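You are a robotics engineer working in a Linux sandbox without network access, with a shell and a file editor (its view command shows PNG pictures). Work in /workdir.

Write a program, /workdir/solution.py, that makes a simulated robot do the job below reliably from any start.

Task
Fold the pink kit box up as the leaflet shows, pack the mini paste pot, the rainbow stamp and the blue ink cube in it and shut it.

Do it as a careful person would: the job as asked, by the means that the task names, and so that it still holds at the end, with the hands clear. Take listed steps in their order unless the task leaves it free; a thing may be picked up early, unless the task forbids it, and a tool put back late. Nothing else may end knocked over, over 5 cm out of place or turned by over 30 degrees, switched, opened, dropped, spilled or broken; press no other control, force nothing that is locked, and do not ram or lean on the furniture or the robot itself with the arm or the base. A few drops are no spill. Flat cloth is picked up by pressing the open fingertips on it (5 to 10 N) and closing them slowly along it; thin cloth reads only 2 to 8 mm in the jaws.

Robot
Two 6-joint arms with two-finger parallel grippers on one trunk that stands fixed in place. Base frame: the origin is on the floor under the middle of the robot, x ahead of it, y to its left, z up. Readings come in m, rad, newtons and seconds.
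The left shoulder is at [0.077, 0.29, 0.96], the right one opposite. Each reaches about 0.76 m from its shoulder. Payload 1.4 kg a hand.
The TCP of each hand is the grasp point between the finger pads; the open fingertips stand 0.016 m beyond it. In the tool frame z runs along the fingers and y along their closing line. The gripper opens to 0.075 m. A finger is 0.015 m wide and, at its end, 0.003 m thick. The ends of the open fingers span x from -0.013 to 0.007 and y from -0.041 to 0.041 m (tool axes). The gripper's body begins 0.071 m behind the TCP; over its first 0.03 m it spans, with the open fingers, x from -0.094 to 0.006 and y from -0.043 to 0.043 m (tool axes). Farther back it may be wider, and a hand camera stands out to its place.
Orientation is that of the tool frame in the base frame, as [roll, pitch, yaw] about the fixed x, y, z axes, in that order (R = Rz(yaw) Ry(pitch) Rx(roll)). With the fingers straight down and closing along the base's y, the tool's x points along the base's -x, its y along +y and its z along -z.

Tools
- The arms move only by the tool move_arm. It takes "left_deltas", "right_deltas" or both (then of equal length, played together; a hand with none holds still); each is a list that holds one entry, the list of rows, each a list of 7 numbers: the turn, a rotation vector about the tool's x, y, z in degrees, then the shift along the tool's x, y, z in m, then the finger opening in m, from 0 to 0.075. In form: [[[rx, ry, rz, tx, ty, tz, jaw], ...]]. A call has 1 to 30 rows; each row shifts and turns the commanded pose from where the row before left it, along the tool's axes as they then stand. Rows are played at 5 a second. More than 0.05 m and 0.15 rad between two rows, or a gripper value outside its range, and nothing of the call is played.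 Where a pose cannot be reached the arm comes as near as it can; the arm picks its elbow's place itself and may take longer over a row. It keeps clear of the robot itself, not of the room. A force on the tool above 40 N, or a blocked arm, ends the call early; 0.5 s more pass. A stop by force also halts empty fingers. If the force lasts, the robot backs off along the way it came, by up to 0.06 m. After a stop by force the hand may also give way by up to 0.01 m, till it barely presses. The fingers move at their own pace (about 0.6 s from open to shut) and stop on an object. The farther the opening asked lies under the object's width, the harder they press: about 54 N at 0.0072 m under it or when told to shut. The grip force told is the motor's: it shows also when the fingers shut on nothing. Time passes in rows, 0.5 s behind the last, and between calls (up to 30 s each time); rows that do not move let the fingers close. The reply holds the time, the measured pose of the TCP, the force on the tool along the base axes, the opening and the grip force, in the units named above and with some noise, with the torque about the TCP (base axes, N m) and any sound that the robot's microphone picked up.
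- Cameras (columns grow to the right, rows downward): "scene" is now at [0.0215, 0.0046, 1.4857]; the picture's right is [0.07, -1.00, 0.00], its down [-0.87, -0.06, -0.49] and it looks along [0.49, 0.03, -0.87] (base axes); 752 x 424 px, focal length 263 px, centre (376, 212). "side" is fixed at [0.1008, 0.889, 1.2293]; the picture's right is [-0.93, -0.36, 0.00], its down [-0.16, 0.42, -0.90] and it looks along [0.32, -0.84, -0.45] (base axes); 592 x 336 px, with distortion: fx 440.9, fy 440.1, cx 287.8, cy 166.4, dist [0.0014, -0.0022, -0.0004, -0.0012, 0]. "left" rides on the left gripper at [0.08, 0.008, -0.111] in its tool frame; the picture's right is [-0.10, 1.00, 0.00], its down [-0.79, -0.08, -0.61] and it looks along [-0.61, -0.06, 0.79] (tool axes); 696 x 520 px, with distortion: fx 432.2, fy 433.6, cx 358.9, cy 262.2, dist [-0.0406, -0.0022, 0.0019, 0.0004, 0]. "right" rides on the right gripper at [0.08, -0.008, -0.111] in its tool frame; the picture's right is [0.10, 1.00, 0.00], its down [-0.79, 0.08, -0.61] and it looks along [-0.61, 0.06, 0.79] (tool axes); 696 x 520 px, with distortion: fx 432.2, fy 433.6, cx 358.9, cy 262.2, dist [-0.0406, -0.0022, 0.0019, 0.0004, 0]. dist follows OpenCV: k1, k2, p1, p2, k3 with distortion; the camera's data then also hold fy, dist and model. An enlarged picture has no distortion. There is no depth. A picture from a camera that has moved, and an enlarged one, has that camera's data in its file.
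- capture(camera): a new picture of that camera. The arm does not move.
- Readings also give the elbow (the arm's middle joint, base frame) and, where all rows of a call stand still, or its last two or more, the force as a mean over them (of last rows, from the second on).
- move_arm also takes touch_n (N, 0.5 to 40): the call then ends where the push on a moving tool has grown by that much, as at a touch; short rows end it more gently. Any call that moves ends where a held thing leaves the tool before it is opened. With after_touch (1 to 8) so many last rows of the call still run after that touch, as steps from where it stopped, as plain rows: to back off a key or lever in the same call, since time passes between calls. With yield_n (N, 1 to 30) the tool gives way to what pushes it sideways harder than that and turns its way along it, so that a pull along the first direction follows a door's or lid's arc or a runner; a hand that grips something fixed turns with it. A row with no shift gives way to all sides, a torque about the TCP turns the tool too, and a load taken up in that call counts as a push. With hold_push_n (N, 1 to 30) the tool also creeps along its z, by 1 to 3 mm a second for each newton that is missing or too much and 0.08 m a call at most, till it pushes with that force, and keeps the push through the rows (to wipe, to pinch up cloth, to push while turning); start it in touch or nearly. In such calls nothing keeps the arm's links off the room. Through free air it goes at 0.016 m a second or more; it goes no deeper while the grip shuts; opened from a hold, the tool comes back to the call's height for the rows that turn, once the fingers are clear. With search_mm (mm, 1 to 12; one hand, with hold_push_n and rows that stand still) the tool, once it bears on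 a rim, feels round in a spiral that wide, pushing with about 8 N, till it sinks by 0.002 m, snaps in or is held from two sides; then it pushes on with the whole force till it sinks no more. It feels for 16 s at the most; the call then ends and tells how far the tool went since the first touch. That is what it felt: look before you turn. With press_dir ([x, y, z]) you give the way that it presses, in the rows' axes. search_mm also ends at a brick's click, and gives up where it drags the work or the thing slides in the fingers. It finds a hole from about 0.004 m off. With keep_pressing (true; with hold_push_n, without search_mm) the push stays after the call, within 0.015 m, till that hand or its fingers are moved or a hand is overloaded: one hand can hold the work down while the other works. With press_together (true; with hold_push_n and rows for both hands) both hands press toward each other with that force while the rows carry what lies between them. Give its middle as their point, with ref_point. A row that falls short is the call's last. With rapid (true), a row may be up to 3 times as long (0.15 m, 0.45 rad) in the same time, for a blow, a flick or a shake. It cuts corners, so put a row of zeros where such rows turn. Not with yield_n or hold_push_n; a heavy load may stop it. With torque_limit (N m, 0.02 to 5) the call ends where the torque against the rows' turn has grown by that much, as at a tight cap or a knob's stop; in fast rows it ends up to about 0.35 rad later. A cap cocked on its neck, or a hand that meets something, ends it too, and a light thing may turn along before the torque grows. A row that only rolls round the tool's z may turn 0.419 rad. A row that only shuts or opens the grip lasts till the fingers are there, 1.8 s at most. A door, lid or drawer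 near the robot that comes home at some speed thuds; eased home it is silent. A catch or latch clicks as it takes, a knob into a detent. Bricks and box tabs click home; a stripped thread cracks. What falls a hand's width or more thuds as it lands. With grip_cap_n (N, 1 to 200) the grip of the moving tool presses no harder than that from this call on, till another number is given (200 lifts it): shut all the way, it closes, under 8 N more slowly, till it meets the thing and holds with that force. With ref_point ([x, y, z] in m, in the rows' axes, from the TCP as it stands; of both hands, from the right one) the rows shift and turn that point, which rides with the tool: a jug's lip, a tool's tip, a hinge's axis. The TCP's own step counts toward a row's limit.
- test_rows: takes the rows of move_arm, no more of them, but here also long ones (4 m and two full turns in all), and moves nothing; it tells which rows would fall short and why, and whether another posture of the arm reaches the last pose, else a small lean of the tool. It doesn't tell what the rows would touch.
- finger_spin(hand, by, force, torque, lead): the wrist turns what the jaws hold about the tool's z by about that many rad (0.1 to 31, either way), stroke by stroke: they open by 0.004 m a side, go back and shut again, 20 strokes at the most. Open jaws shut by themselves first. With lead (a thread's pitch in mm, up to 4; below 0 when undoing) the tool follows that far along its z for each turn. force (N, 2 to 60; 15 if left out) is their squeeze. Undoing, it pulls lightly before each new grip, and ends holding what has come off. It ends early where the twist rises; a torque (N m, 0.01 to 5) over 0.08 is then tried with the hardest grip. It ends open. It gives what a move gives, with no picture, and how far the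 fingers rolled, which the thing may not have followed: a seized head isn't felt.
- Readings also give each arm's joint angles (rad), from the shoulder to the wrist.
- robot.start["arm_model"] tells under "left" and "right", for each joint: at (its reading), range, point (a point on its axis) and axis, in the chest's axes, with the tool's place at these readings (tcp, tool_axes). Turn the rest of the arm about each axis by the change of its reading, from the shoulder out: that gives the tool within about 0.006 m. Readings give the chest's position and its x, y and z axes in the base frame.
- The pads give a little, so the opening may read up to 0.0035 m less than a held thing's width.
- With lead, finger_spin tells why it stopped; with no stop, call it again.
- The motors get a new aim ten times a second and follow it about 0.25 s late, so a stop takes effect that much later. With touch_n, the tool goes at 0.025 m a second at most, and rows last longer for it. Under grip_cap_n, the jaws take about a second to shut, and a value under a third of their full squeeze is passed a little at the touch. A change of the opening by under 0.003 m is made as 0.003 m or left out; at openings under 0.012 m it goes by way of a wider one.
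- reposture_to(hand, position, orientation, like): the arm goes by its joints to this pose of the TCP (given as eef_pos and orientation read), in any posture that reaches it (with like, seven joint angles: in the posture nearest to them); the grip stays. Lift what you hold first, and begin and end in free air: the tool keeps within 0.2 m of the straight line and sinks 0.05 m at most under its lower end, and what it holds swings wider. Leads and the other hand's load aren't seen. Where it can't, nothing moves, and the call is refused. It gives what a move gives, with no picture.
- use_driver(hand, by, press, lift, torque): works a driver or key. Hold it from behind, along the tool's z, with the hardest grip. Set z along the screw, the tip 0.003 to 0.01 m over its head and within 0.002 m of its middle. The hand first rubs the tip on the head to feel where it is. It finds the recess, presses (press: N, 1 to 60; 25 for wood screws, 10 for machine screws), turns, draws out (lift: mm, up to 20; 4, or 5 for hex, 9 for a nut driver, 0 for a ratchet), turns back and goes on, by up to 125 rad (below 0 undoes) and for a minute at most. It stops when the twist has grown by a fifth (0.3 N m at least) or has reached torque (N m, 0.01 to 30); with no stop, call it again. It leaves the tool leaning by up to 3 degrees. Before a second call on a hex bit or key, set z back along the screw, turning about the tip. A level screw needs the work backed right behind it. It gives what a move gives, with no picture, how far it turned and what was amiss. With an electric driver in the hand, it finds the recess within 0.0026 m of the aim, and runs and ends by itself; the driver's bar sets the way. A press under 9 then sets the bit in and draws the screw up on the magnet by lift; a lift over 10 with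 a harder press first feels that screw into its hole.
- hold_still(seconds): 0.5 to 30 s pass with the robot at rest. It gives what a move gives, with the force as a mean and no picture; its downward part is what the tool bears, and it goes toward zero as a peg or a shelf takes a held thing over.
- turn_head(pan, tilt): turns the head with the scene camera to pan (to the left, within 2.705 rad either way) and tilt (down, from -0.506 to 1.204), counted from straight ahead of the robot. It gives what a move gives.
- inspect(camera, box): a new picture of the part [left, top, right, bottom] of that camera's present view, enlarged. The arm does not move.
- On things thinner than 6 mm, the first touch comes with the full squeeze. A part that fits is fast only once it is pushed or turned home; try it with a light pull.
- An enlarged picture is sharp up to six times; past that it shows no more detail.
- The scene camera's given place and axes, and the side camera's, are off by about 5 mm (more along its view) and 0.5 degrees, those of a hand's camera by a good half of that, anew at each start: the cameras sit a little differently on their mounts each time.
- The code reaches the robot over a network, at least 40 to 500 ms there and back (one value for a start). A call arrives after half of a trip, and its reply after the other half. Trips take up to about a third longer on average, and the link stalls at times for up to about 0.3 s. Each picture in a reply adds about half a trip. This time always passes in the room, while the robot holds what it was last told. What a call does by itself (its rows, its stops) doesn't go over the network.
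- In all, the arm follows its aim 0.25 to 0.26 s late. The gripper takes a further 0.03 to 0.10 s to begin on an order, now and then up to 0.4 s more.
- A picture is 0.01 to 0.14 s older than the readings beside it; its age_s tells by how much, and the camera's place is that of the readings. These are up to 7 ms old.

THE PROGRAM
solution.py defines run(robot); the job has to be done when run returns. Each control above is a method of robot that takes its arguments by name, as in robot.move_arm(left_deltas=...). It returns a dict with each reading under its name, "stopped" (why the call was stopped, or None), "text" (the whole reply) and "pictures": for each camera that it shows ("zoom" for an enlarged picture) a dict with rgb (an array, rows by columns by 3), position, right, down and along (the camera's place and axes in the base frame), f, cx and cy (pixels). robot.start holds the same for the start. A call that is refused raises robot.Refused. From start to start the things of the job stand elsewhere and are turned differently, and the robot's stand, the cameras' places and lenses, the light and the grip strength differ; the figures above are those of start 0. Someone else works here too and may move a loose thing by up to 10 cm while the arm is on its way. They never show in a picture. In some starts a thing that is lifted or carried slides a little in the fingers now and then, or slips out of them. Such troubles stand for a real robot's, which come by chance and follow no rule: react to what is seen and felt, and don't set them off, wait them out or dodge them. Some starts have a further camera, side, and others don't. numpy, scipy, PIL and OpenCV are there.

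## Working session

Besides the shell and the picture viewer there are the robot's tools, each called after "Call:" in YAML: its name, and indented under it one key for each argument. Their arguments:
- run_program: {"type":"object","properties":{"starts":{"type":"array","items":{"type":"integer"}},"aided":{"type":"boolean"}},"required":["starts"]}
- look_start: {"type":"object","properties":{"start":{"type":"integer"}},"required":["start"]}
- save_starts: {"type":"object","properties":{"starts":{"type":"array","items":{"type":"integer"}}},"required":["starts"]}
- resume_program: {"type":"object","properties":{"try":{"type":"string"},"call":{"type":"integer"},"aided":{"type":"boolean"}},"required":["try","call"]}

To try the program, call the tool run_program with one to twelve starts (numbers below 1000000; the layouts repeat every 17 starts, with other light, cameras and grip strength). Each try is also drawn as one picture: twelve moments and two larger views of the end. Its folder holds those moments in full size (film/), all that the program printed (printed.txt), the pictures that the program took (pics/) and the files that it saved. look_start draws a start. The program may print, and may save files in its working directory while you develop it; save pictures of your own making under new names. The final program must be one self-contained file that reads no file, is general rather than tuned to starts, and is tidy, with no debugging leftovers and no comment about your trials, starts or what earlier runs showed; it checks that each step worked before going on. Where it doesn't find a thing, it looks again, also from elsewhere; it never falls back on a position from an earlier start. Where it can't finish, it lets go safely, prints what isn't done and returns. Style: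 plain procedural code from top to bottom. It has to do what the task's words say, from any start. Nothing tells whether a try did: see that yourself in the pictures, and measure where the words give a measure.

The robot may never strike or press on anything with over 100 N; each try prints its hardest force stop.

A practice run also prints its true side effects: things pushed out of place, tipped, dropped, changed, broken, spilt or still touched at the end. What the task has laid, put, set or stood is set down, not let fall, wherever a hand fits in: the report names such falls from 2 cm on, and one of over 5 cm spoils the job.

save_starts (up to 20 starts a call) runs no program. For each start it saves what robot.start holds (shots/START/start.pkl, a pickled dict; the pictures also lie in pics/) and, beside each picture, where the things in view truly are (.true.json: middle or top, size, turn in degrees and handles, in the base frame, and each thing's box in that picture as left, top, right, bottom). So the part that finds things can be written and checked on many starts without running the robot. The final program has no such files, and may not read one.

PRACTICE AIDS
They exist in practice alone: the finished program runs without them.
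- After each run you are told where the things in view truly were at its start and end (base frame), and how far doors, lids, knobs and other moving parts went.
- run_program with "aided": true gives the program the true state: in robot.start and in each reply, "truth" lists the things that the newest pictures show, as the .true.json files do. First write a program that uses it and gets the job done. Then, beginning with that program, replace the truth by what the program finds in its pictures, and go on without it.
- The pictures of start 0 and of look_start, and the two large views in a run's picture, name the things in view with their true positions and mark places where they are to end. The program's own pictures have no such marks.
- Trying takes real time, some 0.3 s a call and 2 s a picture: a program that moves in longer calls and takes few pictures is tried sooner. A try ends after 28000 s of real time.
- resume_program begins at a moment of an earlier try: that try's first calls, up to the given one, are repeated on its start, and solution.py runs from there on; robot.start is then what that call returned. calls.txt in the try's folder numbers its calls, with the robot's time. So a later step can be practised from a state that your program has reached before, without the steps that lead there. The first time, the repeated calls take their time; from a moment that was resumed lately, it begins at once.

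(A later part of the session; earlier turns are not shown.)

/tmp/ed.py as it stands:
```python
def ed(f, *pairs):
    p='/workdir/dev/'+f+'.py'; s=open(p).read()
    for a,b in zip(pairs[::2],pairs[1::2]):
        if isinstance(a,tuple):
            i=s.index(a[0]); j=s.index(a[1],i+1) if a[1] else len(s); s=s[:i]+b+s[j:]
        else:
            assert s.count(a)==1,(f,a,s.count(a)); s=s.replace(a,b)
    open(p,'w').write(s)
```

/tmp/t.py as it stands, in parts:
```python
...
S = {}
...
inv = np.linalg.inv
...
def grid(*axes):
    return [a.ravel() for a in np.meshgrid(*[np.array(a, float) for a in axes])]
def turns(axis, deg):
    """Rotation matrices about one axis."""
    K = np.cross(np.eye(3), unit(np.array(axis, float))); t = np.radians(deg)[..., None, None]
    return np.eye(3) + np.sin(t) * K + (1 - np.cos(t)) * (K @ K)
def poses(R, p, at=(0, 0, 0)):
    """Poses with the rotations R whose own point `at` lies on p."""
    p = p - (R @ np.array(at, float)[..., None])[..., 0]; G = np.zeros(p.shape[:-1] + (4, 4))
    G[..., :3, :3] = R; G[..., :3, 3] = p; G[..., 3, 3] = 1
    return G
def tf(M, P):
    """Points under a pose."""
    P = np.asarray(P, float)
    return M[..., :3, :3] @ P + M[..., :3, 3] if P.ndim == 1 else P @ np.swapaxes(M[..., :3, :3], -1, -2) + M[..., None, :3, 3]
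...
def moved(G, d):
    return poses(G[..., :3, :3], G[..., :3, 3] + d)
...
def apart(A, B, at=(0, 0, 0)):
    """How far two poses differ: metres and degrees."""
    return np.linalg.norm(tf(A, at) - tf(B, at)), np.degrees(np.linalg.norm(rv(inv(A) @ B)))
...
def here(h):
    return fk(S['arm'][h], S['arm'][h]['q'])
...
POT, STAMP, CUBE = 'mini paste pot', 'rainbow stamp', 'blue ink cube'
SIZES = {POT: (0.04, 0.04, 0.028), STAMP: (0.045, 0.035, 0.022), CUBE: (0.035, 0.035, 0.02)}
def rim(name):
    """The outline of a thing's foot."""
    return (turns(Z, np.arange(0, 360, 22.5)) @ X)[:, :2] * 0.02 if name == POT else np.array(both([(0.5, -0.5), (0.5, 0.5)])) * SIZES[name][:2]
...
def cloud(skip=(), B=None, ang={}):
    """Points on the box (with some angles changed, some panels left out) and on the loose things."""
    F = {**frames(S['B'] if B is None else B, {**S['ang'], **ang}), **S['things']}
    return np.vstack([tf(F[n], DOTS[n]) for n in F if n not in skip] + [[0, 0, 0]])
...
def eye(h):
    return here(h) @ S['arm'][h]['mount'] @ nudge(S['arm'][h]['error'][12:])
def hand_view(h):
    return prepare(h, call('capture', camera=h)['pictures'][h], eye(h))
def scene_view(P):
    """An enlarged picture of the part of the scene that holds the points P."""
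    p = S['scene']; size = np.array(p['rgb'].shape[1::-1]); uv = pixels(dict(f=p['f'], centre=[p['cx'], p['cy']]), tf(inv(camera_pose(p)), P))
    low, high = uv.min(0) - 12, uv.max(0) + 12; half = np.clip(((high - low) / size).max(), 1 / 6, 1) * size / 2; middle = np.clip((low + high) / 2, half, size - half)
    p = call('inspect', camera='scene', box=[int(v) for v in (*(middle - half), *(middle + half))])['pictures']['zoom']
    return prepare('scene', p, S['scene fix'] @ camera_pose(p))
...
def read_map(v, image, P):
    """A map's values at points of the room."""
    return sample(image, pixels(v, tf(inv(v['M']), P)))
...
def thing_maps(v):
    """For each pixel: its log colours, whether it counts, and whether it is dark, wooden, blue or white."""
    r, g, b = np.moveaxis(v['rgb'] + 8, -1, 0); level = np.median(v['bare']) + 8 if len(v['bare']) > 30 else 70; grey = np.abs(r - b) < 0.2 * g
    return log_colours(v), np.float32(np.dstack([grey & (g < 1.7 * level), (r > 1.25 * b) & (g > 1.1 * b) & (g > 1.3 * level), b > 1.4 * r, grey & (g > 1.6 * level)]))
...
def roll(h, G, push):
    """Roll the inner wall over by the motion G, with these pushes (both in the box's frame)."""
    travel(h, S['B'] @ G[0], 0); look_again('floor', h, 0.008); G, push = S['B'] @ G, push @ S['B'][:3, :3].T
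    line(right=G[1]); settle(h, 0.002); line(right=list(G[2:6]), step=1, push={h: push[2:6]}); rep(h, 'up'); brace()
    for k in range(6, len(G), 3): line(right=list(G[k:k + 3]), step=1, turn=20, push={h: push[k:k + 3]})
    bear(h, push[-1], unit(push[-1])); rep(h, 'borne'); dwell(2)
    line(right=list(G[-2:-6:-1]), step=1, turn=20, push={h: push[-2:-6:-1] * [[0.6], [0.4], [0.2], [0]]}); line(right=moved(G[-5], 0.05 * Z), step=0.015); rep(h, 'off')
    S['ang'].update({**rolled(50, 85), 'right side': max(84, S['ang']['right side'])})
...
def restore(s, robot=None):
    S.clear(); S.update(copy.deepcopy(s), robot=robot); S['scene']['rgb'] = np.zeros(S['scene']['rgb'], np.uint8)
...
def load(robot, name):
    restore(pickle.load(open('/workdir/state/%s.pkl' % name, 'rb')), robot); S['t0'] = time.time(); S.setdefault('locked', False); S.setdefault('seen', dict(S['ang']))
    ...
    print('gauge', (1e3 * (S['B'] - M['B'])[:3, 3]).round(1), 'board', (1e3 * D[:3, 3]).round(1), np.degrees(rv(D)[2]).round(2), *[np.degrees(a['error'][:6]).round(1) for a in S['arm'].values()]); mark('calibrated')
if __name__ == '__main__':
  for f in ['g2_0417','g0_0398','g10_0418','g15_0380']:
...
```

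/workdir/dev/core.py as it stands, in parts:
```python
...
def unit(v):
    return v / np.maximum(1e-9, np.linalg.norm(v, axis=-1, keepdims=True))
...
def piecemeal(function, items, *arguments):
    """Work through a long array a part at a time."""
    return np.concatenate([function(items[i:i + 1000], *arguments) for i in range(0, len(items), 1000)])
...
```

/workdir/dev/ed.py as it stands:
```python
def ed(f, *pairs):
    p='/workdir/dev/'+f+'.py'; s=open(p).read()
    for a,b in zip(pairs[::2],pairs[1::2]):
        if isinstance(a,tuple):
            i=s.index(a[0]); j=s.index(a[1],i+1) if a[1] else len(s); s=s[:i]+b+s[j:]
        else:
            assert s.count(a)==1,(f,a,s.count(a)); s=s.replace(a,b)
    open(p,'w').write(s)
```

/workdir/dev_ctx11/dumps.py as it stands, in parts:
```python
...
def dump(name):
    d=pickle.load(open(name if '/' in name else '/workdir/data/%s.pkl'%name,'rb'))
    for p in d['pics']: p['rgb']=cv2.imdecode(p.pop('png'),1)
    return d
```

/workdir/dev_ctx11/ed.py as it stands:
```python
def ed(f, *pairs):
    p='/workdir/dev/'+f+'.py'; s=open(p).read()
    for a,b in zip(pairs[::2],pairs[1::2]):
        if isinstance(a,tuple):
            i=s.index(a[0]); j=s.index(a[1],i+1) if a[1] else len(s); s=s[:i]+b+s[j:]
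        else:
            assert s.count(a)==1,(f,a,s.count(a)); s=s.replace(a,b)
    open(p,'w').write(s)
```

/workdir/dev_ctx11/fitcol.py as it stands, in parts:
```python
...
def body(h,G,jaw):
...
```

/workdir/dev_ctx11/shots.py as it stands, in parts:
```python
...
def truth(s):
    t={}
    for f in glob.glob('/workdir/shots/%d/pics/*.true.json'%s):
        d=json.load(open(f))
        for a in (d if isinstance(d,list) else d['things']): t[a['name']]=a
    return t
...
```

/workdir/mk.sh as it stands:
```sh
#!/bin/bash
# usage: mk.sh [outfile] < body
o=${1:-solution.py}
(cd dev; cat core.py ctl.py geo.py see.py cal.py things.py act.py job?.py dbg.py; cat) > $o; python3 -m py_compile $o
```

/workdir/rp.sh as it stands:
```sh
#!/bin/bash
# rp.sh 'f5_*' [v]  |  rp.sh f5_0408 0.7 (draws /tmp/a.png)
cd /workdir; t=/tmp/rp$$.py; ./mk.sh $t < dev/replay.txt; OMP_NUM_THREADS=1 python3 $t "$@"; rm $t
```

View /tmp/a.png

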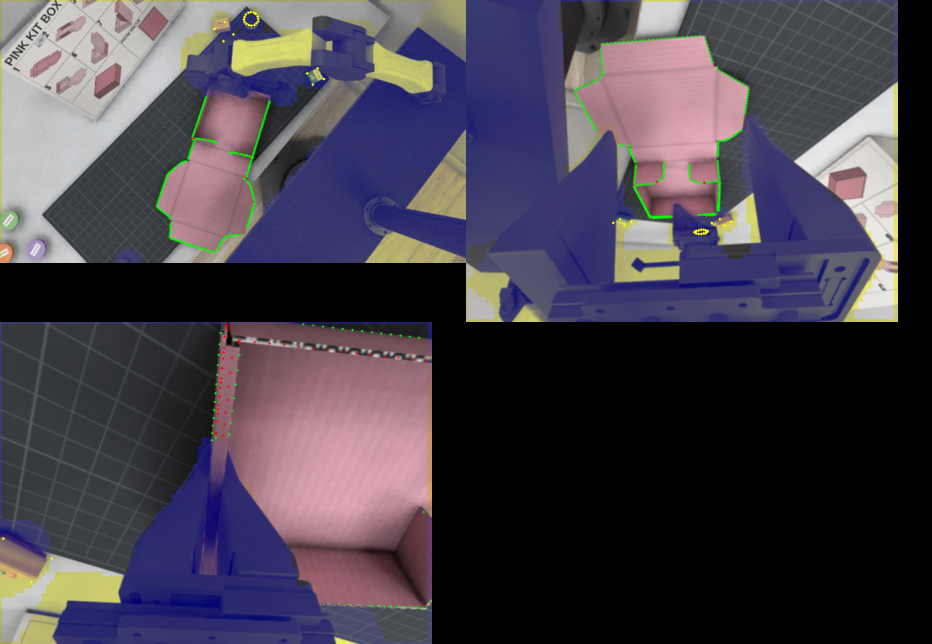

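```bash
cd /workdir/dev && python3 - <<'E'
from ed import ed
ed('things', "sum(piecemeal(likeness, C, name, view, *m) for view, m in zip(views, maps))", "sum(piecemeal(likeness, C, name, view, *m) * steepness(view, C) for view, m in zip(views, maps))",
"def find_thing(", '''def steepness(v, C):
    """How much a picture counts for things at the poses C: a glancing view does not."""
    return np.clip(4 * unit(v['M'][:3, 3] - C[:, :3, 3])[:, 2] - 2, 0, 1)
def find_thing(''')
E
cd ..; ./rp.sh 'g*' > /tmp/new.txt; tail -1 /tmp/new.txt; grep -E "(pot|stamp|cube) [0-9]+( |$)" /tmp/new.txt | sed 's/ BAD//' | cut -c1-150;  sed -n '/^== pack the blue/,/^OK pack the blue/p' data/log_g12.txt | cut -c1-160; grep -B6 -A8 "not to be seen" data/log_g*.txt | cut -c1-140
```

```text
23 bad of 310 1.0 s each
g10_0029  calibrate B 0/0.0>0/0.0 pot 1000? stamp 433
g12_0535 r look_again B 1/0.1>1/0.0 flap 63>72(61) stamp 6
g2_0237 l look_again B 1/0.2>1/0.3 rs 80>80(76) stamp 13
g2_0261 r look_again B 0/0.1>1/0.1 rs 80>79(76) stamp 11
g2_0402 r look_again B 3/0.6>1/0.3 stamp 9
== pack the blue ink cube
move blue ink cube right 0.819 6.0 [0.42 0.  ]
LOOK 588 r  B 2/0.0>1/0.1 llw 97>97(94) 
  grip 594 2 -1 -1 g34.7 
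  put 599 -1 -3 1 g34.7 
LOOK 605 lr  B 1/0.1>1/0.0 llw 97>98(94) 
OK pack the blue ink cube 605 fw=90 wt=90 iw=90 bw=23 l=4 flap=63 ls=90 lfe=90 lbe=98 llw=98 rs=90 rfe=90 rbe=85 rlw=92 1210s
data/log_g12.txt-  turned 519 1 -2 -2 g1.1 
data/log_g12.txt-LOOK 531 lr  B 2/0.1>1/0.0 
data/log_g12.txt-OK fold the flap 531 fw=90 wt=90 iw=90 bw=23 l=5 flap=63 ls=90 lfe=90 lbe=98 llw=97 rs=90 rfe=90 rbe=87 rlw=93 1128s
data/log_g12.txt-== pack the mini paste pot
data/log_g12.txt-move mini paste pot right 2.571 36.0 [0.41 0.07]
data/log_g12.txt-LOOK 535 r  B 1/0.1>1/0.1 stamp 6 
data/log_g12.txt:Trouble: the mini paste pot is not to be seen
data/log_g12.txt-go pack shift_thing look_again
data/log_g12.txt-LOOK 539 lr  B 1/0.0>2/0.1 
data/log_g12.txt-== pack the mini paste pot
data/log_g12.txt-move mini paste pot right 2.571 36.0 [0.41 0.07]
data/log_g12.txt-LOOK 543 r  B 2/0.1>1/0.0 flap 63>64(61) pot 10 BAD
data/log_g12.txt-move mini paste pot right 2.348 36.0 [0.41 0.07]
data/log_g12.txt-LOOK 546 r  B 1/0.1>1/0.1 pot 10 BAD
data/log_g12.txt-  grip 552 0 2 1 g39.3 
```

```bash
cd /workdir; grep -B8 -A14 "not in the grip" data/log_g*.txt | cut -d- -f2- | cut -c1-150; grep -B5 -A5 "^STOP 534" data/log_g*.txt | cut -d- -f2- | cut -c1-120; ./rp.sh g12_0535 0.62
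```

```text
LOOK 524 lr  B 1/0.2>1/0.2 
OK pack the rainbow stamp 524 fw=90 wt=90 iw=90 bw=21 l=9 flap=62 ls=90 lfe=90 lbe=99 llw=92 rs=90 rfe=90 rbe=98 rlw=96 1228s
== pack the blue ink cube
move blue ink cube right 1.326 0.0 [0.34 0.06]
LOOK 528 r  B 1/0.2>1/0.2 
  grip 533 -1 -1 0 g34.8 
STOP 534 stopped in row 6 (right hand): the held thing left the tool; the commanded pose is now the measured one
STOP 535 stopped in row 1 (right hand): the held thing left the tool; the commanded pose is now the measured one
data/log_g15.txt:Trouble: the blue ink cube is not in the grip
go pack shift_thing check_grip
LOOK 540 lr  B 1/0.3>1/0.1 
== pack the blue ink cube
move blue ink cube right 1.334 6.0 [0.34 0.06]
LOOK 544 r  B 0/0.1>1/0.2 
  grip 550 2 0 2 g34.4 
  put 554 -1 0 4 g34.4 
LOOK 560 lr  B 1/0.3>1/0.3 
OK pack the blue ink cube 560 fw=90 wt=90 iw=90 bw=20 l=9 flap=62 ls=90 lfe=90 lbe=99 llw=92 rs=90 rfe=90 rbe=97 rlw=96 1274s
== shut the lid
shut the lid left 2.01
hold the tray right 0.00
LOOK 564 r  B 1/0.2>1/0.2 
  held 574 0 0 0 g5.6 
OK pack the rainbow stamp 524 fw=90 wt=90 iw=90 bw=21 l=9 flap=62 ls=90 lfe=90 lbe=99 llw=92 rs=90 rfe=90 rbe=98 rlw=96 
== pack the blue ink cube
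move blue ink cube right 1.326 0.0 [0.34 0.06]
LOOK 528 r  B 1/0.2>1/0.2 
  grip 533 -1 -1 0 g34.8 
data/log_g15.txt:STOP 534 stopped in row 6 (right hand): the held thing left the tool; the commanded pose is now the mea
STOP 535 stopped in row 1 (right hand): the held thing left the tool; the commanded pose is now the measured one
Trouble: the blue ink cube is not in the grip
go pack shift_thing check_grip
LOOK 540 lr  B 1/0.3>1/0.1 
== pack the blue ink cube
g12_0535 r look_again B 1/0.1>1/0.0 flap 63>72(61) stamp 6 BAD
1 bad of 1 1.0 s each
```

View /tmp/a.png

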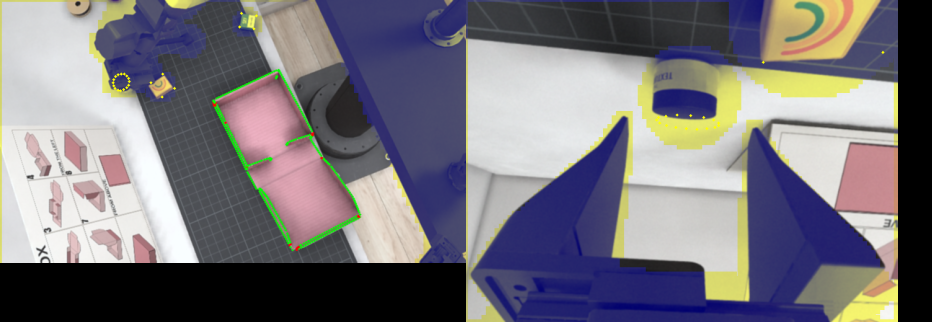

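```bash
cd /workdir; cat > /tmp/b.txt <<'E'
import glob, cam
if __name__ == '__main__':
  out={n:[] for n in SIZES}
  for f in sorted(glob.glob('/workdir/data/[fg]*_0*.pkl')):
    d = pickle.load(open(f, 'rb'))
    if 'shift_thing' not in d['who']: continue
    restore(d['prior']); p=d['pics'][1]; h=d['hands'][0]; M=eye(h); rgb=cv2.imdecode(p['png'],1)
    n=min(SIZES,key=lambda n: np.linalg.norm(S['things'][n][:3,3]-here(h)[:3,3])); c=tf(d['M'].get(n,S['things'][n]),[0,0,.012]); P=tf(inv(M),c); uv=(P[:2]/P[2]*p['f']+[p['cx'],p['cy']]).astype(int)
    im=cv2.copyMakeBorder(rgb,100,100,100,100,0)[max(0,uv[1]):max(0,uv[1])+200,max(0,uv[0]):max(0,uv[0])+200,::-1].copy()
    if im.shape[:2]!=(200,200): continue
    cv2.putText(im,'%s %.0f'%(f.split('/')[-1][:-4],np.degrees(np.arcsin(unit(M[:3,3]-c)[2]))),(2,12),0,.45,(0,255,0)); out[n].append(im)
  print({n:len(v) for n,v in out.items()})
  cv2.imwrite('/tmp/a.png',np.vstack([np.hstack((v*7)[::max(1,len(v)//7)][:7]) for v in out.values()]))
E
./mk.sh /tmp/t.py < /tmp/b.txt; OMP_NUM_THREADS=1 python3 /tmp/t.py
```

```text
{'mini paste pot': 10, 'rainbow stamp': 10, 'blue ink cube': 8}
```

View /tmp/a.png

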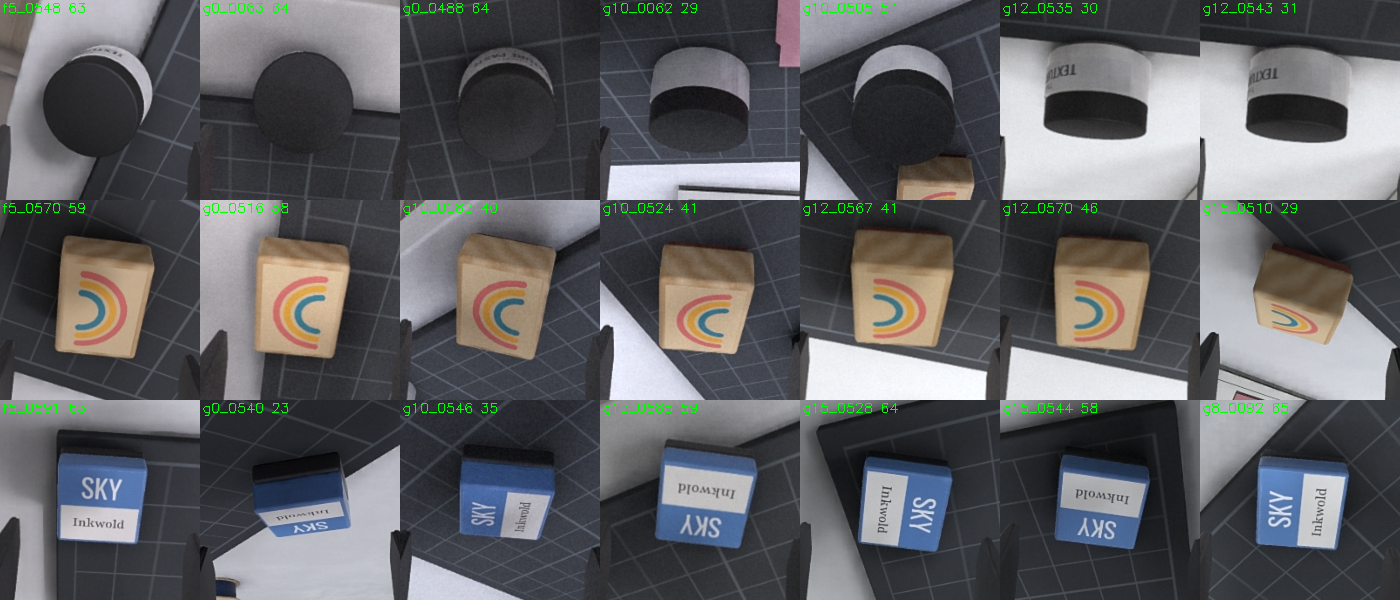

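```bash
cd /workdir; cat > dev/tt.txt <<'E'
import glob
def cases(pat):
    for f in sorted(f for p in pat.split(',') for f in glob.glob('/workdir/data/%s.pkl' % p)):
        d = pickle.load(open(f, 'rb'))
        if 'gauge' in d['prior']: yield f.split('/')[-1][:-4], d
if __name__ == '__main__':
    t0=time.time(); E={n:[] for n in SIZES}; rng=np.random.default_rng(0)
    for k,(f,d) in enumerate(cases(sys.argv[1])):
        close='shift_thing' in d['who']
        if not close and (k%int(sys.argv[2]) or d['prior']['ang']['lid']>50): continue
        restore(d['prior']); pics=list(d['pics']); S['B']=d['M'].get('B',S['B']); S['ang'].update(d['ang'])
        for p in pics: p['rgb'] = cv2.imdecode(p['png'], 1)
        globals()['call'] = lambda control, camera, **k: dict(pictures={camera if control == 'capture' else 'zoom': pics.pop(0)})
        views=[scene_view(cloud()[:-1])]+[hand_view(h) for h in d['hands']]; maps=[thing_maps(v) for v in views]
        target=min(SIZES,key=lambda n: np.linalg.norm(S['things'][n][:3,3]-here(d['hands'][0])[:3,3])) if close else None
        for n in SIZES:
            if n not in d['M']: continue
            T=d['M'][n]; c=[0,0,SIZES[n][2]/2]; S['things'][n]=moved(T,np.r_[rng.normal(size=2)*0.02,0]); ok=find_thing(n,views,maps); s,C=S['dbg']; e=np.linalg.norm(tf(C,c)-tf(T,c))*1e3
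            yaw=0 if n==POT else abs((np.degrees(np.arctan2(*(inv(T)@C)[1::-1,0]))+90)%180-90); E[n].append((ok,e,s,n==target))
            if n==target and (not ok or e>3 or yaw>8) or ok and (e>7 or yaw>20): print(f,n.split()[-1],'close'*(n==target),'s%.2f e%.0f y%.0f'%(s,e,yaw))
    for n,e in E.items():
        e=np.array(e,float); k=e[:,0]>0; c=e[:,3]>0; print(n,len(e),'seen',k.sum(),'err50/90',np.percentile(e[k,1],[50,90]).round(1),'close',c.sum(),np.percentile(e[c,1],[50,90]).round(1),'min',e[c,2].min().round(2),'missed good',((~k)&(e[:,1]<5)).sum(),'wrong scores',np.sort(e[e[:,1]>12,2])[::-1][:5].round(2))
    print('%.0fs'%(time.time()-t0))
E
cd dev; python3 - <<'E'
from ed import ed
ed('things', " * steepness(view, C)", "", ('def steepness(', 'def find_thing('), '')
E
cd ..; ./mk.sh /tmp/t0.py < dev/tt.txt; OMP_NUM_THREADS=1 python3 /tmp/t0.py 'f5*,g*' 3 > /tmp/o0.txt &
cd dev; python3 - <<'E'
from ed import ed
ed('things', ('def likeness(', 'def find_thing('), '''DARK, WOOD, BLUE, WHITE = range(4)
TOPS = {POT: (0.017, DARK), STAMP: (0.004, WOOD), CUBE: (0.01, BLUE)}  # from which height up each thing has which colour
def likeness(C, name, v, logs, kinds):
    """How well the poses C of a thing agree with a picture, from -1 to 1: by the colour of its upper part, by that part's outline, and by the pot's pale body."""
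    size = np.array(SIZES[name]); low, colour = TOPS[name]; out = turns(Z, np.arange(7.5, 360, 15)) @ X; high = size[2]; tall = (high - low) / size[0]
    edge = 0.02 * out if name == POT else out / np.abs(out).max(1, keepdims=True) * size / 2
    normal = out if name == POT else np.round(out / 1.414 / np.abs(out).max(1, keepdims=True) - 0.2 * np.sign(out))
    sight = unit(tf(inv(C), v['M'][:3, 3]) - high * Z); facing = np.maximum(0, sight @ normal.T); face = np.vstack([0.8 * edge, 0.45 * edge[::3]])[:{STAMP: 24}.get(name)]
    P = tf(C, np.vstack([face + high * Z, edge + (low + high) / 2 * Z])); kind = np.r_[colour + (name == CUBE) * (face[:, 0] > 0), [colour] * 24]
    weight = np.c_[np.outer(np.maximum(0, sight[:, 2]), np.ones(len(face))) / len(face), facing * tall / 6]
    score = (weight * (read_map(v, logs, P)[..., 3] > 0.99) * (2 * read_map(v, kinds, P)[:, range(len(kind)), kind] - 1.3)).sum(1) / weight.sum(1) / 1.4
    aside = np.cross(Z, sight); flank = rim(name)[(aside[:, :2] @ rim(name).T).argmax(1)] @ np.eye(2, 3); middle = (low + high) / 2 * Z
    P = np.concatenate([edge + np.where(facing > 0, low, high)[..., None] * Z, np.stack([middle + flank, middle - flank], 1)], 1)
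    across = np.concatenate([np.cross(np.cross(Z, normal), sight[:, None]), 6 * tall * np.stack([aside, aside], 1)], 1); weight = np.linalg.norm(across, axis=-1)
    a, b = (read_map(v, logs, tf(C, P + s * unit(across))) for s in (-0.0017, 0.0017)); counts = np.minimum(a[..., 3], b[..., 3]) + np.maximum(a[..., 3], b[..., 3]) > 1.69
    outline = (weight * counts * (np.tanh(np.abs(a - b)[..., :3].max(-1) / (0.25 if name == POT else 0.6)) - 0.35)).sum(1) / weight.sum(1) / 1.3
    if name != POT: return score + outline
    facing = np.maximum(0, facing - 0.1); lid, body, under = (read_map(v, logs, tf(C, edge + z * Z)) for z in (0.021, 0.012, 0.004))
    band = (np.minimum(lid[..., 3], body[..., 3]) > 0.99) * (np.tanh((np.minimum(body, under + 0.3) - lid)[..., 1] / 0.6) - 0.4)
    return np.minimum(score, 3 * score - 1) / 4 * (score > 0) + np.minimum(0, score) + 0.6 * outline + 0.9 * (facing * band).sum(1) / (facing.sum(1) + 0.3)
def nearness(v, C):
    """How much a picture counts for things at the poses C."""
    return 1 if v['camera'] == 'scene' else np.minimum(1.5, 0.25 / np.linalg.norm(v['M'][:3, 3] - C[:, :3, 3], axis=1))
''', "name, view, *m) for", "name, view, *m) * nearness(view, C) for")
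E
cd ..; ./mk.sh /tmp/t.py < dev/tt.txt; OMP_NUM_THREADS=1 python3 /tmp/t.py 'f5*,g*' 3 > /tmp/o1.txt; wait; tail -4 /tmp/o0.txt; wc -l /tmp/o0.txt; cat /tmp/o1.txt
```

```text
mini paste pot 125 seen 70 err50/90 [1.4 3.4] close 10 [ 3.3 21.8] min 0.25 missed good 28 wrong scores [0.94 0.41 0.38 0.22 0.22]
rainbow stamp 125 seen 110 err50/90 [2.1 3.4] close 10 [1.8 3.6] min 0.58 missed good 1 wrong scores [0.87 0.46 0.27 0.2  0.2 ]
blue ink cube 125 seen 101 err50/90 [1.5 2.8] close 8 [1.3 3.1] min 0.77 missed good 6 wrong scores [0.36 0.36 0.3  0.25 0.24]
63s
119 /tmp/o0.txt
f5_0230 cube  s0.80 e2 y90
f5_0255 cube  s0.78 e1 y89
f5_0292 cube  s0.52 e1 y87
f5_0318 pot  s0.49 e115 y0
f5_0318 cube  s0.83 e2 y89
f5_0336 cube  s0.68 e1 y90
f5_0353 stamp  s0.46 e5 y85
f5_0353 cube  s0.69 e1 y89
f5_0548 cube  s0.71 e1 y88
f5_0566 cube  s0.70 e1 y87
f5_0570 cube  s0.75 e1 y90
f5_0591 cube close s1.15 e1 y87
f5_0628 cube  s0.75 e2 y89
g0_0063 pot close s0.34 e131 y0
g0_0063 cube  s0.87 e0 y90
g0_0085 cube  s0.66 e0 y89
g0_0140 cube  s0.92 e0 y89
g0_0183 cube  s0.71 e0 y89
g0_0220 cube  s0.67 e1 y89
g0_0267 cube  s0.80 e0 y90
g0_0297 cube  s0.69 e0 y89
g0_0336 cube  s0.67 e0 y88
g0_0387 cube  s0.78 e0 y89
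g0_0414 cube  s0.58 e1 y88
g0_0437 cube  s0.47 e1 y86
g0_0488 pot close s0.63 e3 y0
g0_0516 cube  s0.66 e0 y89
g0_0535 cube  s0.79 e1 y90
g0_0540 cube close s0.90 e3 y89
g0_0567 cube  s0.63 e3 y86
g10_0062 cube  s0.93 e1 y90
g10_0078 cube  s1.33 e1 y90
g10_0082 cube  s1.46 e1 y90
g10_0100 cube  s0.84 e2 y90
g10_0150 cube  s1.27 e1 y89
g10_0202 cube  s1.28 e1 y89
g10_0273 cube  s1.39 e2 y89
g10_0302 cube  s0.87 e1 y89
g10_0341 cube  s1.25 e1 y89
g10_0418 cube  s1.29 e1 y90
g10_0505 pot close s1.08 e3 y0
g10_0505 cube  s0.91 e1 y89
g10_0520 cube  s1.45 e1 y90
g10_0524 cube  s1.14 e2 y85
g10_0546 cube close s1.23 e3 y90
g12_0115 cube  s0.75 e1 y90
g12_0146 cube  s0.81 e2 y89
g12_0186 cube  s0.64 e1 y90
g12_0221 cube  s0.81 e3 y89
g12_0270 cube  s0.73 e2 y89
g12_0301 cube  s0.76 e2 y89
g12_0379 cube  s0.76 e2 y89
g12_0433 cube  s0.76 e1 y90
g12_0531 cube  s0.72 e2 y89
g12_0535 pot close s0.91 e10 y0
g12_0535 cube  s0.64 e2 y89
g12_0543 pot close s1.12 e10 y0
g12_0543 cube  s0.68 e2 y89
g12_0546 pot close s1.11 e10 y0
g12_0546 cube  s0.61 e1 y89
g12_0567 stamp close s0.61 e6 y1
g12_0567 cube  s0.65 e1 y89
g12_0570 stamp close s0.69 e3 y1
g12_0570 cube  s0.63 e1 y89
g12_0588 cube close s1.16 e1 y87
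g12_0617 cube  s0.63 e2 y89
g15_0079 cube  s0.83 e0 y89
g15_0132 cube  s0.84 e1 y89
g15_0174 cube  s0.92 e1 y88
g15_0246 cube  s0.87 e0 y88
g15_0277 cube  s0.52 e2 y89
g15_0309 cube  s0.91 e0 y88
g15_0419 cube  s0.89 e1 y89
g15_0440 cube  s0.90 e0 y89
g15_0463 cube  s0.92 e1 y89
g15_0488 cube  s0.85 e0 y89
g15_0506 cube  s0.88 e0 y88
g15_0510 cube  s0.85 e0 y88
g15_0528 cube close s1.55 e1 y88
g15_0544 cube close s1.20 e1 y87
g15_0560 cube  s0.92 e2 y90
g2_0104 cube  s1.22 e3 y89
g2_0160 cube  s1.23 e2 y90
g2_0192 cube  s0.94 e3 y89
g2_0230 cube  s1.35 e3 y89
g2_0261 cube  s0.87 e4 y90
g2_0310 cube  s1.26 e3 y89
g2_0335 cube  s1.08 e3 y90
g2_0398 cube  s1.42 e3 y87
g2_0467 cube  s0.45 e4 y87
g8_0073 cube  s0.79 e2 y86
g8_0092 cube close s1.26 e1 y88
g8_0110 cube  s0.79 e1 y90
g8_0132 cube  s0.81 e1 y88
g8_0166 cube  s0.85 e1 y88
g8_0206 cube  s0.84 e1 y90
g8_0231 cube  s1.02 e1 y90
g8_0276 cube  s1.00 e2 y88
g8_0319 cube  s1.66 e1 y90
g8_0365 cube  s0.91 e1 y90
g8_0391 cube  s0.85 e1 y90
g8_0448 cube  s0.84 e0 y90
g8_0486 pot  s0.48 e13 y0
g8_0535 cube  s1.44 e0 y90
g8_0550 cube  s0.88 e1 y90
g8_0554 cube  s0.80 e1 y90
g8_0571 cube close s1.12 e1 y87
g8_0598 stamp  s0.48 e6 y82
mini paste pot 125 seen 65 err50/90 [1.  3.1] close 10 [ 3.2 22.5] min 0.34 missed good 31 wrong scores [0.49 0.48 0.42 0.34 0.23]
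rainbow stamp 125 seen 104 err50/90 [1.4 2.9] close 10 [1.1 3.4] min 0.52 missed good 6 wrong scores [0.21 0.2  0.2  0.2  0.2 ]
blue ink cube 125 seen 96 err50/90 [1.3 2.7] close 8 [1.1 2.7] min 0.9 missed good 12 wrong scores [0.24 0.21 0.2  0.2  0.2 ]
99s
```

```bash
cd /workdir; python3 - <<'E'
s=open('dev/tt.txt').read()
s=s.replace("[1::-1,0]))+90)%180-90)","[1::-1,0]))+45)%90-45)")
s=s.replace("        for n in SIZES:\n            if n not in d['M']","        if len(sys.argv)>3: pickle.dump(dict(f=f,target=target,T=d['M'],board=S['board'],views=[{k:(np.float16(v[k]) if k=='rgb' else np.uint8(v[k]) if k=='clear' else v[k]) for k in ('M','f','centre','camera','rgb','clear','pink','bare')} for v in views]),open('/tmp/tc/%s.pkl'%f,'wb')); continue\n        for n in SIZES:\n            if n not in d['M']")
open('dev/tt.txt','w').write(s)
E
mkdir -p /tmp/tc; ./mk.sh /tmp/t.py < dev/tt.txt; OMP_NUM_THREADS=1 python3 /tmp/t.py 'f5*,g*' 3 save 2>/dev/null; cat > dev/tp.txt <<'E'
import glob
if __name__ == '__main__':
    t0=time.time(); rng=np.random.default_rng(0); n=eval(sys.argv[1]); E=[]; S['missing']=set(); S['things']={}; P_=eval(sys.argv[2]) if len(sys.argv)>2 else {}; globals().update(P_)
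    for f in sorted(glob.glob('/tmp/tc/*.pkl')):
        d=pickle.load(open(f,'rb')); views=d['views']; S['board']=d['board']
        if n not in d['T']: continue
        for v in views: v['rgb']=np.float32(v['rgb']); v['clear']=np.float32(v['clear'])
        maps=[thing_maps(v) for v in views]; T=d['T'][n]; c=[0,0,SIZES[n][2]/2]; S['things'][n]=moved(T,np.r_[unit(rng.normal(size=2))*0.04,0]); ok=find_thing(n,views,maps); s,C=S['dbg']; e=np.linalg.norm(tf(C,c)-tf(T,c))*1e3
        E.append((ok,e,s,n==d['target']))
        if n==d['target'] and (s<0.6 or e>4) or s>0.35 and e>7: print(d['f'],'close'*(n==d['target']),'s%.2f e%.0f'%(s,e),end=' | ')
    e=np.array(E,float); k=e[:,0]>0; c=e[:,3]>0; g=e[:,1]<5; print('\n',P_,'good',g.sum(),'of',len(e),'scores',np.percentile(e[g,2],[10,30,50]).round(2),'err',np.percentile(e[g,1],[50,90]).round(1),'wrong',np.sort(e[e[:,1]>12,2])[::-1][:8].round(2),'%.0fs'%(time.time()-t0))
E
cd dev; python3 - <<'E'
from ed import ed
ed('things', "np.tanh(np.abs(a - b)[..., :3].max(-1) / (0.25 if name == POT else 0.6)) - 0.35)", "np.tanh(np.abs(step).max(-1) / (K1 if name == POT else K2)) - K3)",
"    outline = (weight", "    step = (a - b)[..., :3]\n    if K4: step[:, :24] = np.median([np.roll(step[:, :24], k, 1) for k in (-1, 0, 1)], 0)\n    outline = (weight",
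"DARK, WOOD", "K1, K2, K3, K4, K5, K6 = 0.25, 0.6, 0.35, 0, 0.6, 0.9\nDARK, WOOD", "0.6 * outline + 0.9 *", "K5 * outline + K6 *")
E
cd ..; ./mk.sh /tmp/t.py < dev/tp.txt; export OMP_NUM_THREADS=1; python3 /tmp/t.py POT > /tmp/o1 & python3 /tmp/t.py POT 'dict(K1=.12,K4=1,K5=.9)' > /tmp/o2; wait;  python3 /tmp/t.py POT 'dict(K1=.2,K4=1,K3=.2,K5=.9)' > /tmp/o3 & python3 /tmp/t.py POT 'dict(K1=.12,K4=1,K5=.9,K3=.45,K6=1.3)' > /tmp/o4; wait; cat /tmp/o[1-4]
```

```text
f5_0318  s0.49 e115 | g0_0063 close s0.34 e131 | g10_0082  s0.42 e87 | g10_0371  s0.37 e112 | g12_0535 close s0.79 e10 | g12_0543 close s0.97 e10 | g12_0546 close s1.11 e10 | 
 {} good 79 of 125 scores [0.31 0.52 0.83] err [1.  2.5] wrong [0.49 0.42 0.37 0.34 0.32 0.31 0.28 0.25] 24s
f5_0318  s0.56 e135 | f5_0570  s0.39 e136 | g0_0063 close s0.40 e2 | g10_0082  s0.56 e87 | g10_0371  s0.53 e112 | g12_0535 close s1.01 e10 | g12_0543 close s1.27 e10 | g12_0546 close s1.35 e10 | g8_0073  s0.39 e122 | g8_0486  s0.39 e14 | 
 {'K1': 0.12, 'K4': 1, 'K5': 0.9} good 82 of 125 scores [0.42 0.59 1.02] err [1.1 3.1] wrong [0.56 0.56 0.53 0.39 0.39 0.39 0.35 0.35] 28s
f5_0318  s0.62 e134 | f5_0570  s0.45 e136 | g0_0063 close s0.46 e2 | g10_0082  s0.57 e87 | g10_0371  s0.54 e112 | g10_0546  s0.36 e39 | g12_0535 close s1.09 e10 | g12_0543 close s1.42 e10 | g12_0546 close s1.50 e10 | g12_0588  s0.40 e163 | g12_0617  s0.35 e154 | g8_0073  s0.42 e122 | g8_0110  s0.36 e134 | g8_0276  s0.35 e134 | g8_0448  s0.36 e134 | g8_0486  s0.42 e14 | 
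 {'K1': 0.2, 'K4': 1, 'K3': 0.2, 'K5': 0.9} good 82 of 125 scores [0.45 0.63 1.08] err [1.2 2.7] wrong [0.62 0.57 0.54 0.45 0.42 0.42 0.4  0.36] 29s
f5_0318  s0.64 e115 | f5_0570  s0.39 e136 | g0_0063 close s0.54 e131 | g10_0082  s0.58 e87 | g10_0371  s0.50 e112 | g12_0535 close s1.19 e10 | g12_0543 close s1.36 e10 | g12_0546 close s1.53 e10 | g8_0486  s0.43 e13 | 
 {'K1': 0.12, 'K4': 1, 'K5': 0.9, 'K3': 0.45, 'K6': 1.3} good 85 of 125 scores [0.34 0.57 1.15] err [1.1 2.7] wrong [0.64 0.58 0.54 0.5  0.43 0.39 0.32 0.31] 28s
```

```bash
cd /workdir/dev; python3 - <<'E'
from ed import ed
ed('things', "(K1 if name == POT else K2)) - K3)", "(0.15 if name == POT else 0.6)) - 0.35)", "    if K4: step", "    step", "K1, K2, K3, K4, K5, K6 = 0.25, 0.6, 0.35, 0, 0.6, 0.9\n", "", "K5 * outline + K6 *", "0.8 * outline + 0.9 *")
E
cd ..; cat > /tmp/b.txt <<'E'
import glob, shots
if __name__ == '__main__':
    if sys.argv[1]=='0':
      rows={}
      for s in range(17):
        t=shots.truth(s); b=t['black project board']; Bd=poses(turns(Z,b['yaw']+90),np.r_[b['centre'][:2],.738])
        for k,a in t.items():
            if 'centre' in a and 'pink' not in k and 'board' not in k: rows.setdefault(k,[]).append(tf(inv(Bd),a['centre'])[:2])
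      for k,r in rows.items(): print(k,len(r),np.min(r,0).round(2),np.max(r,0).round(2))
    out={n:[] for n in SIZES}; t0=time.time()
    for f in sorted(glob.glob('/tmp/tc/*.pkl'))[int(sys.argv[1])::8]:
        d=pickle.load(open(f,'rb')); views=d['views']; S['board']=d['board']
        for v in views: v['rgb']=np.float32(v['rgb']); v['clear']=np.float32(v['clear'])
        maps=[thing_maps(v) for v in views]
        for n,T in d['T'].items():
            if n not in SIZES: continue
            S['missing']={n}; S['things']={}; rr=resting
            def resting2(u,v,y):
                C=rr(u,v,y); C[np.linalg.norm(C[:,:3,3]-T[:3,3],axis=1)<0.035,2,3]+=0.4; return C
            resting=resting2; find_thing(n,views,maps); resting=rr; s,C=S['dbg']; out[n].append((round(float(s),2),d['f'],tf(inv(S['board']),C[:3,3])[:2].round(2).tolist()))
    for n,o in out.items(): print(n,sorted(o)[::-1][:4])
    print(time.time()-t0,len(o))
E
./mk.sh /tmp/t.py < /tmp/b.txt; export OMP_NUM_THREADS=1; python3 /tmp/t.py 0 > /tmp/o1 & python3 /tmp/t.py 4 > /tmp/o2; wait; cat /tmp/o[12]
```

```text
mini paste pot 17 [-0.17 -0.38] [ 0.17 -0.17]
rainbow stamp 17 [-0.17 -0.36] [ 0.17 -0.2 ]
blue ink cube 17 [-0.17 -0.37] [ 0.17 -0.21]
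red ribbon reel 2 [ 0.11 -0.5 ] [ 0.11 -0.48]
mini paste pot [(0.64, 'f5_0591', [-0.1, -0.37]), (0.5, 'g15_0277', [-0.2, -0.25]), (0.46, 'f5_0412', [0.17, -0.05]), (0.43, 'g8_0276', [0.11, -0.32])]
rainbow stamp [(0.46, 'g10_0202', [0.22, -0.45]), (0.45, 'g2_0512', [-0.12, -0.16]), (0.43, 'g10_0459', [0.22, -0.45]), (0.19, 'g12_0461', [-0.05, -0.1])]
blue ink cube [(0.36, 'g2_0512', [-0.12, -0.16]), (0.32, 'g8_0535', [-0.1, -0.41]), (0.23, 'f5_0206', [-0.18, -0.01]), (0.21, 'g2_0192', [0.15, 0.06])]
117.274653673172 16
mini paste pot [(0.43, 'g2_0335', [-0.1, -0.36]), (0.4, 'g8_0448', [0.11, -0.32]), (0.38, 'f5_0292', [0.03, 0.04]), (0.36, 'f5_0525', [-0.22, -0.09])]
rainbow stamp [(0.57, 'g10_0524', [0.12, -0.45]), (0.46, 'g10_0341', [0.22, -0.45]), (0.43, 'g10_0078', [0.13, -0.45]), (0.29, 'g15_0560', [-0.01, -0.2])]
blue ink cube [(0.32, 'g8_0132', [-0.17, -0.05]), (0.28, 'f5_0525', [-0.18, -0.06]), (0.23, 'f5_0292', [-0.18, -0.17]), (0.22, 'g15_0132', [0.02, -0.04])]
110.40100121498108 16
```

```bash
cd /workdir; cat > /tmp/b.txt <<'E'
import glob, shots
if __name__ == '__main__':
    for s in range(17):
        t=shots.truth(s); b=t['black project board']; S['board']=Bd=poses(turns(Z,b['yaw']+90),np.r_[b['centre'][:2],.738])
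        for n in SIZES:
            a=t[n]; p=tf(inv(Bd),a['centre'])
            if a['tilt']>1: 
                u=p[0]+np.arange(-.02,.02,.0005); C=resting(u,0*u+p[1],0*u); c=tf(inv(Bd)@C,[0,0,SIZES[n][2]/2]); i=np.abs(c[:,0]-p[0]).argmin(); print(s,n.split()[-1],(1e3*p).round()[[0,2]],a['tilt'],'model',(1e3*c[i]).round()[[0,2]],np.degrees(np.arccos(C[i,2,2])).round(),end=' | ')
    for f in ['g12_0535','g12_0543']:
        d=pickle.load(open('/tmp/tc/%s.pkl'%f,'rb')); views=d['views']; S['board']=d['board']; S['missing']=set(); T=d['T'][POT]; S['things']={POT:T}
        for v in views: v['rgb']=np.float32(v['rgb']); v['clear']=np.float32(v['clear'])
        maps=[thing_maps(v) for v in views]; find_thing(POT,views,maps); c=[0,0,.014]; print(); print(tf(inv(S['board'])@T,c),tf(inv(S['board'])@S['dbg'][1],c), tf(inv(S['board']),views[1]['M'][:3,3]))
E
./mk.sh /tmp/t.py < /tmp/b.txt; OMP_NUM_THREADS=1 python3 /tmp/t.py; grep gauge data/log_g*.txt | cut -c1-90
```

```text
0 pot [-169.   11.] 19 model [-169.   12.] 17.0 | 5 pot [-171.   11.] 18 model [-171.   12.] 16.0 | 7 cube [-170.    7.] 13 model [-169.    8.] 16.0 | 9 pot [169.  11.] 19 model [169.  12.] 17.0 | 9 stamp [175.   7.] 13 model [175.   8.] 13.0 | 10 stamp [-168.   10.] 16 model [-167.    9.] 18.0 | 11 cube [172.   8.] 14 model [172.   7.] 15.0 | 12 pot [174.  10.] 15 model [174.  11.] 14.0 | 14 cube [167.   8.] 17 model [167.   8.] 18.0 | 15 stamp [165.   9.] 16 model [165.  10.] 21.0 | 
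[ 0.1747 -0.2657  0.01  ] [ 0.1651 -0.2685  0.013 ] [ 0.0225 -0.2727  0.0965]

[ 0.1747 -0.2657  0.01  ] [ 0.1651 -0.2663  0.013 ] [ 0.0217 -0.2723  0.0989]
data/log_g0.txt:gauge [-0.9  0.2 -1.7] board [-1.9  1.7  0. ] 0.53 [ 0.1  0.  -0.1  1.5  0
data/log_g10.txt:gauge [-0.8 -0.1  0.9] board [-2.4  1.8  0. ] -0.53 [-0.1  0.   0.1 -0.5 
data/log_g12.txt:gauge [-2.5 -0.3 -0.1] board [-1.8 -5.4  0. ] 0.31 [-0.4 -0.   0.4  1.7 -
data/log_g15.txt:gauge [ 0.7  0.3 -0.1] board [-1.  -6.9  0. ] -0.2 [-0.4 -0.1  0.4  1.7 -
data/log_g2.txt:gauge [-0.6  0.2 -0.9] board [-1.7  3.8  0. ] 0.43 [ 0.1  0.5  0.5  0.7  0
data/log_g8.txt:gauge [-0.9 -1.4 -1.6] board [-2.7 -5.8 -0. ] 0.19 [-0.1  0.1  0.2  2.8 -2
```

```bash
cd /workdir/dev; python3 - <<'E'
from ed import ed
ed('things', "def likeness(C, name, v, logs, kinds):", "def likeness(C, name, v, logs, kinds, blur=0.0017):", "for s in (-0.0017, 0.0017))", "for s in (-blur, blur))",
("    if score.max() < 0.45: return False", "    S['things'][name] = C[0"), '''    C = C[score.argmax()]; stayed = was is not None and apart(C, was)[0] < 0.012
    if score.max() < (0.45 if stayed else 0.7): return False
    for view, m in zip(views, maps):
        if nearness(view, C[None]) > 1.1: C = sharpen(C, name, view, m)
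    S['dbg'] = score.max(), C; C = C @ poses(turns(Z, np.arange(0, 360, {POT: 1, STAMP: 180, CUBE: 180}[name])), np.zeros((1, 3)))
''', "def find_thing(", '''def sharpen(C, name, v, maps):
    """A thing's pose as a camera close by has it, with the distance taken from its size."""
    ray = unit(tf(C, 0.015 * Z) - v['M'][:3, 3]); aside = unit(np.cross(ray, Z)); axes = np.array([5 * ray, aside, np.cross(ray, aside)]); home = C[2, 3]
    if likeness(C[None], name, v, *maps) < 0.3: return C
    for step in (0.0006, 0.0003):
        x = np.c_[tuple(grid(*[np.arange(-3, 4) * step] + [np.arange(-2, 3) * step] * 2, [0] if name == POT else [-1, 0, 1]))]
        C = moved(C @ poses(turns(Z, 1.5 * x[:, 3]), np.zeros((1, 3))), x[:, :3] @ axes)
        C = C[(likeness(C, name, v, *maps, 0.0007) + likeness(C, name, v, *maps) - ((C[:, 2, 3] - home) / 0.015) ** 2).argmax()]
    return C
def find_thing(''')
E
cd ..; sed -i "s/if n not in d\['T'\]: continue/if n not in d['T'] or P_.get('close') and n!=d['target']: continue/; s/if n==d\['target'\] and (s<0.6 or e>4)/if n==d['target'] and (s<0.6 or e>4 or P_.get('close'))/; s/'s%.2f e%.0f'%(s,e),/'s%.2f'%s,(1e3*(tf(C,c)-tf(T,c))).round().astype(int),/" dev/tp.txt; ./mk.sh /tmp/t.py < dev/tp.txt; for n in POT STAMP CUBE; do OMP_NUM_THREADS=1 python3 /tmp/t.py $n 'dict(close=1)' | sed 's/close //g'; done
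```

```text
f5_0548 s1.55 [-1  0 -1] | g0_0063 s0.56 [119 -32   3] | g0_0488 s0.74 [-3  1 -3] | g10_0062 s1.35 [ 1  0 -2] | g10_0505 s1.22 [ 2  2 -1] | g12_0535 s0.94 [-4 -2 -2] | g12_0543 s1.20 [-3 -1 -1] | g12_0546 s1.28 [-3 -2 -1] | g15_0488 s0.95 [ 1  2 -3] | g8_0535 s1.13 [ 2  2 -1] | 
 {'close': 1} good 9 of 10 scores [0.9  1.02 1.2 ] err [3.3 4.7] wrong [0.56] 3s
f5_0570 s0.87 [ 0  0 -2] | g0_0516 s1.09 [ 0  0 -1] | g10_0082 s0.95 [ 4  2 -4] | g10_0524 s0.90 [ 2  1 -1] | g12_0567 s0.62 [-5 -2  0] | g12_0570 s0.68 [-2 -2  0] | g15_0510 s0.51 [-1  0  1] | g2_0064 s1.57 [0 0 0] | g8_0073 s0.94 [0 0 0] | g8_0554 s1.00 [ 0 -1  1] | 
 {'close': 1} good 8 of 10 scores [0.63 0.88 0.92] err [1.2 2.9] wrong [] 3s
f5_0591 s1.13 [-1  0  0] | g0_0540 s0.90 [ 7  0 -2] | g10_0546 s1.19 [-2  1  0] | g12_0588 s1.18 [-2  2  1] | g15_0528 s1.56 [0 1 0] | g15_0544 s1.16 [ 1 -1  1] | g8_0092 s1.15 [0 0 0] | g8_0571 s1.14 [ 0  2 -2] | 
 {'close': 1} good 7 of 8 scores [1.13 1.15 1.16] err [1.6 2.7] wrong [] 3s
```

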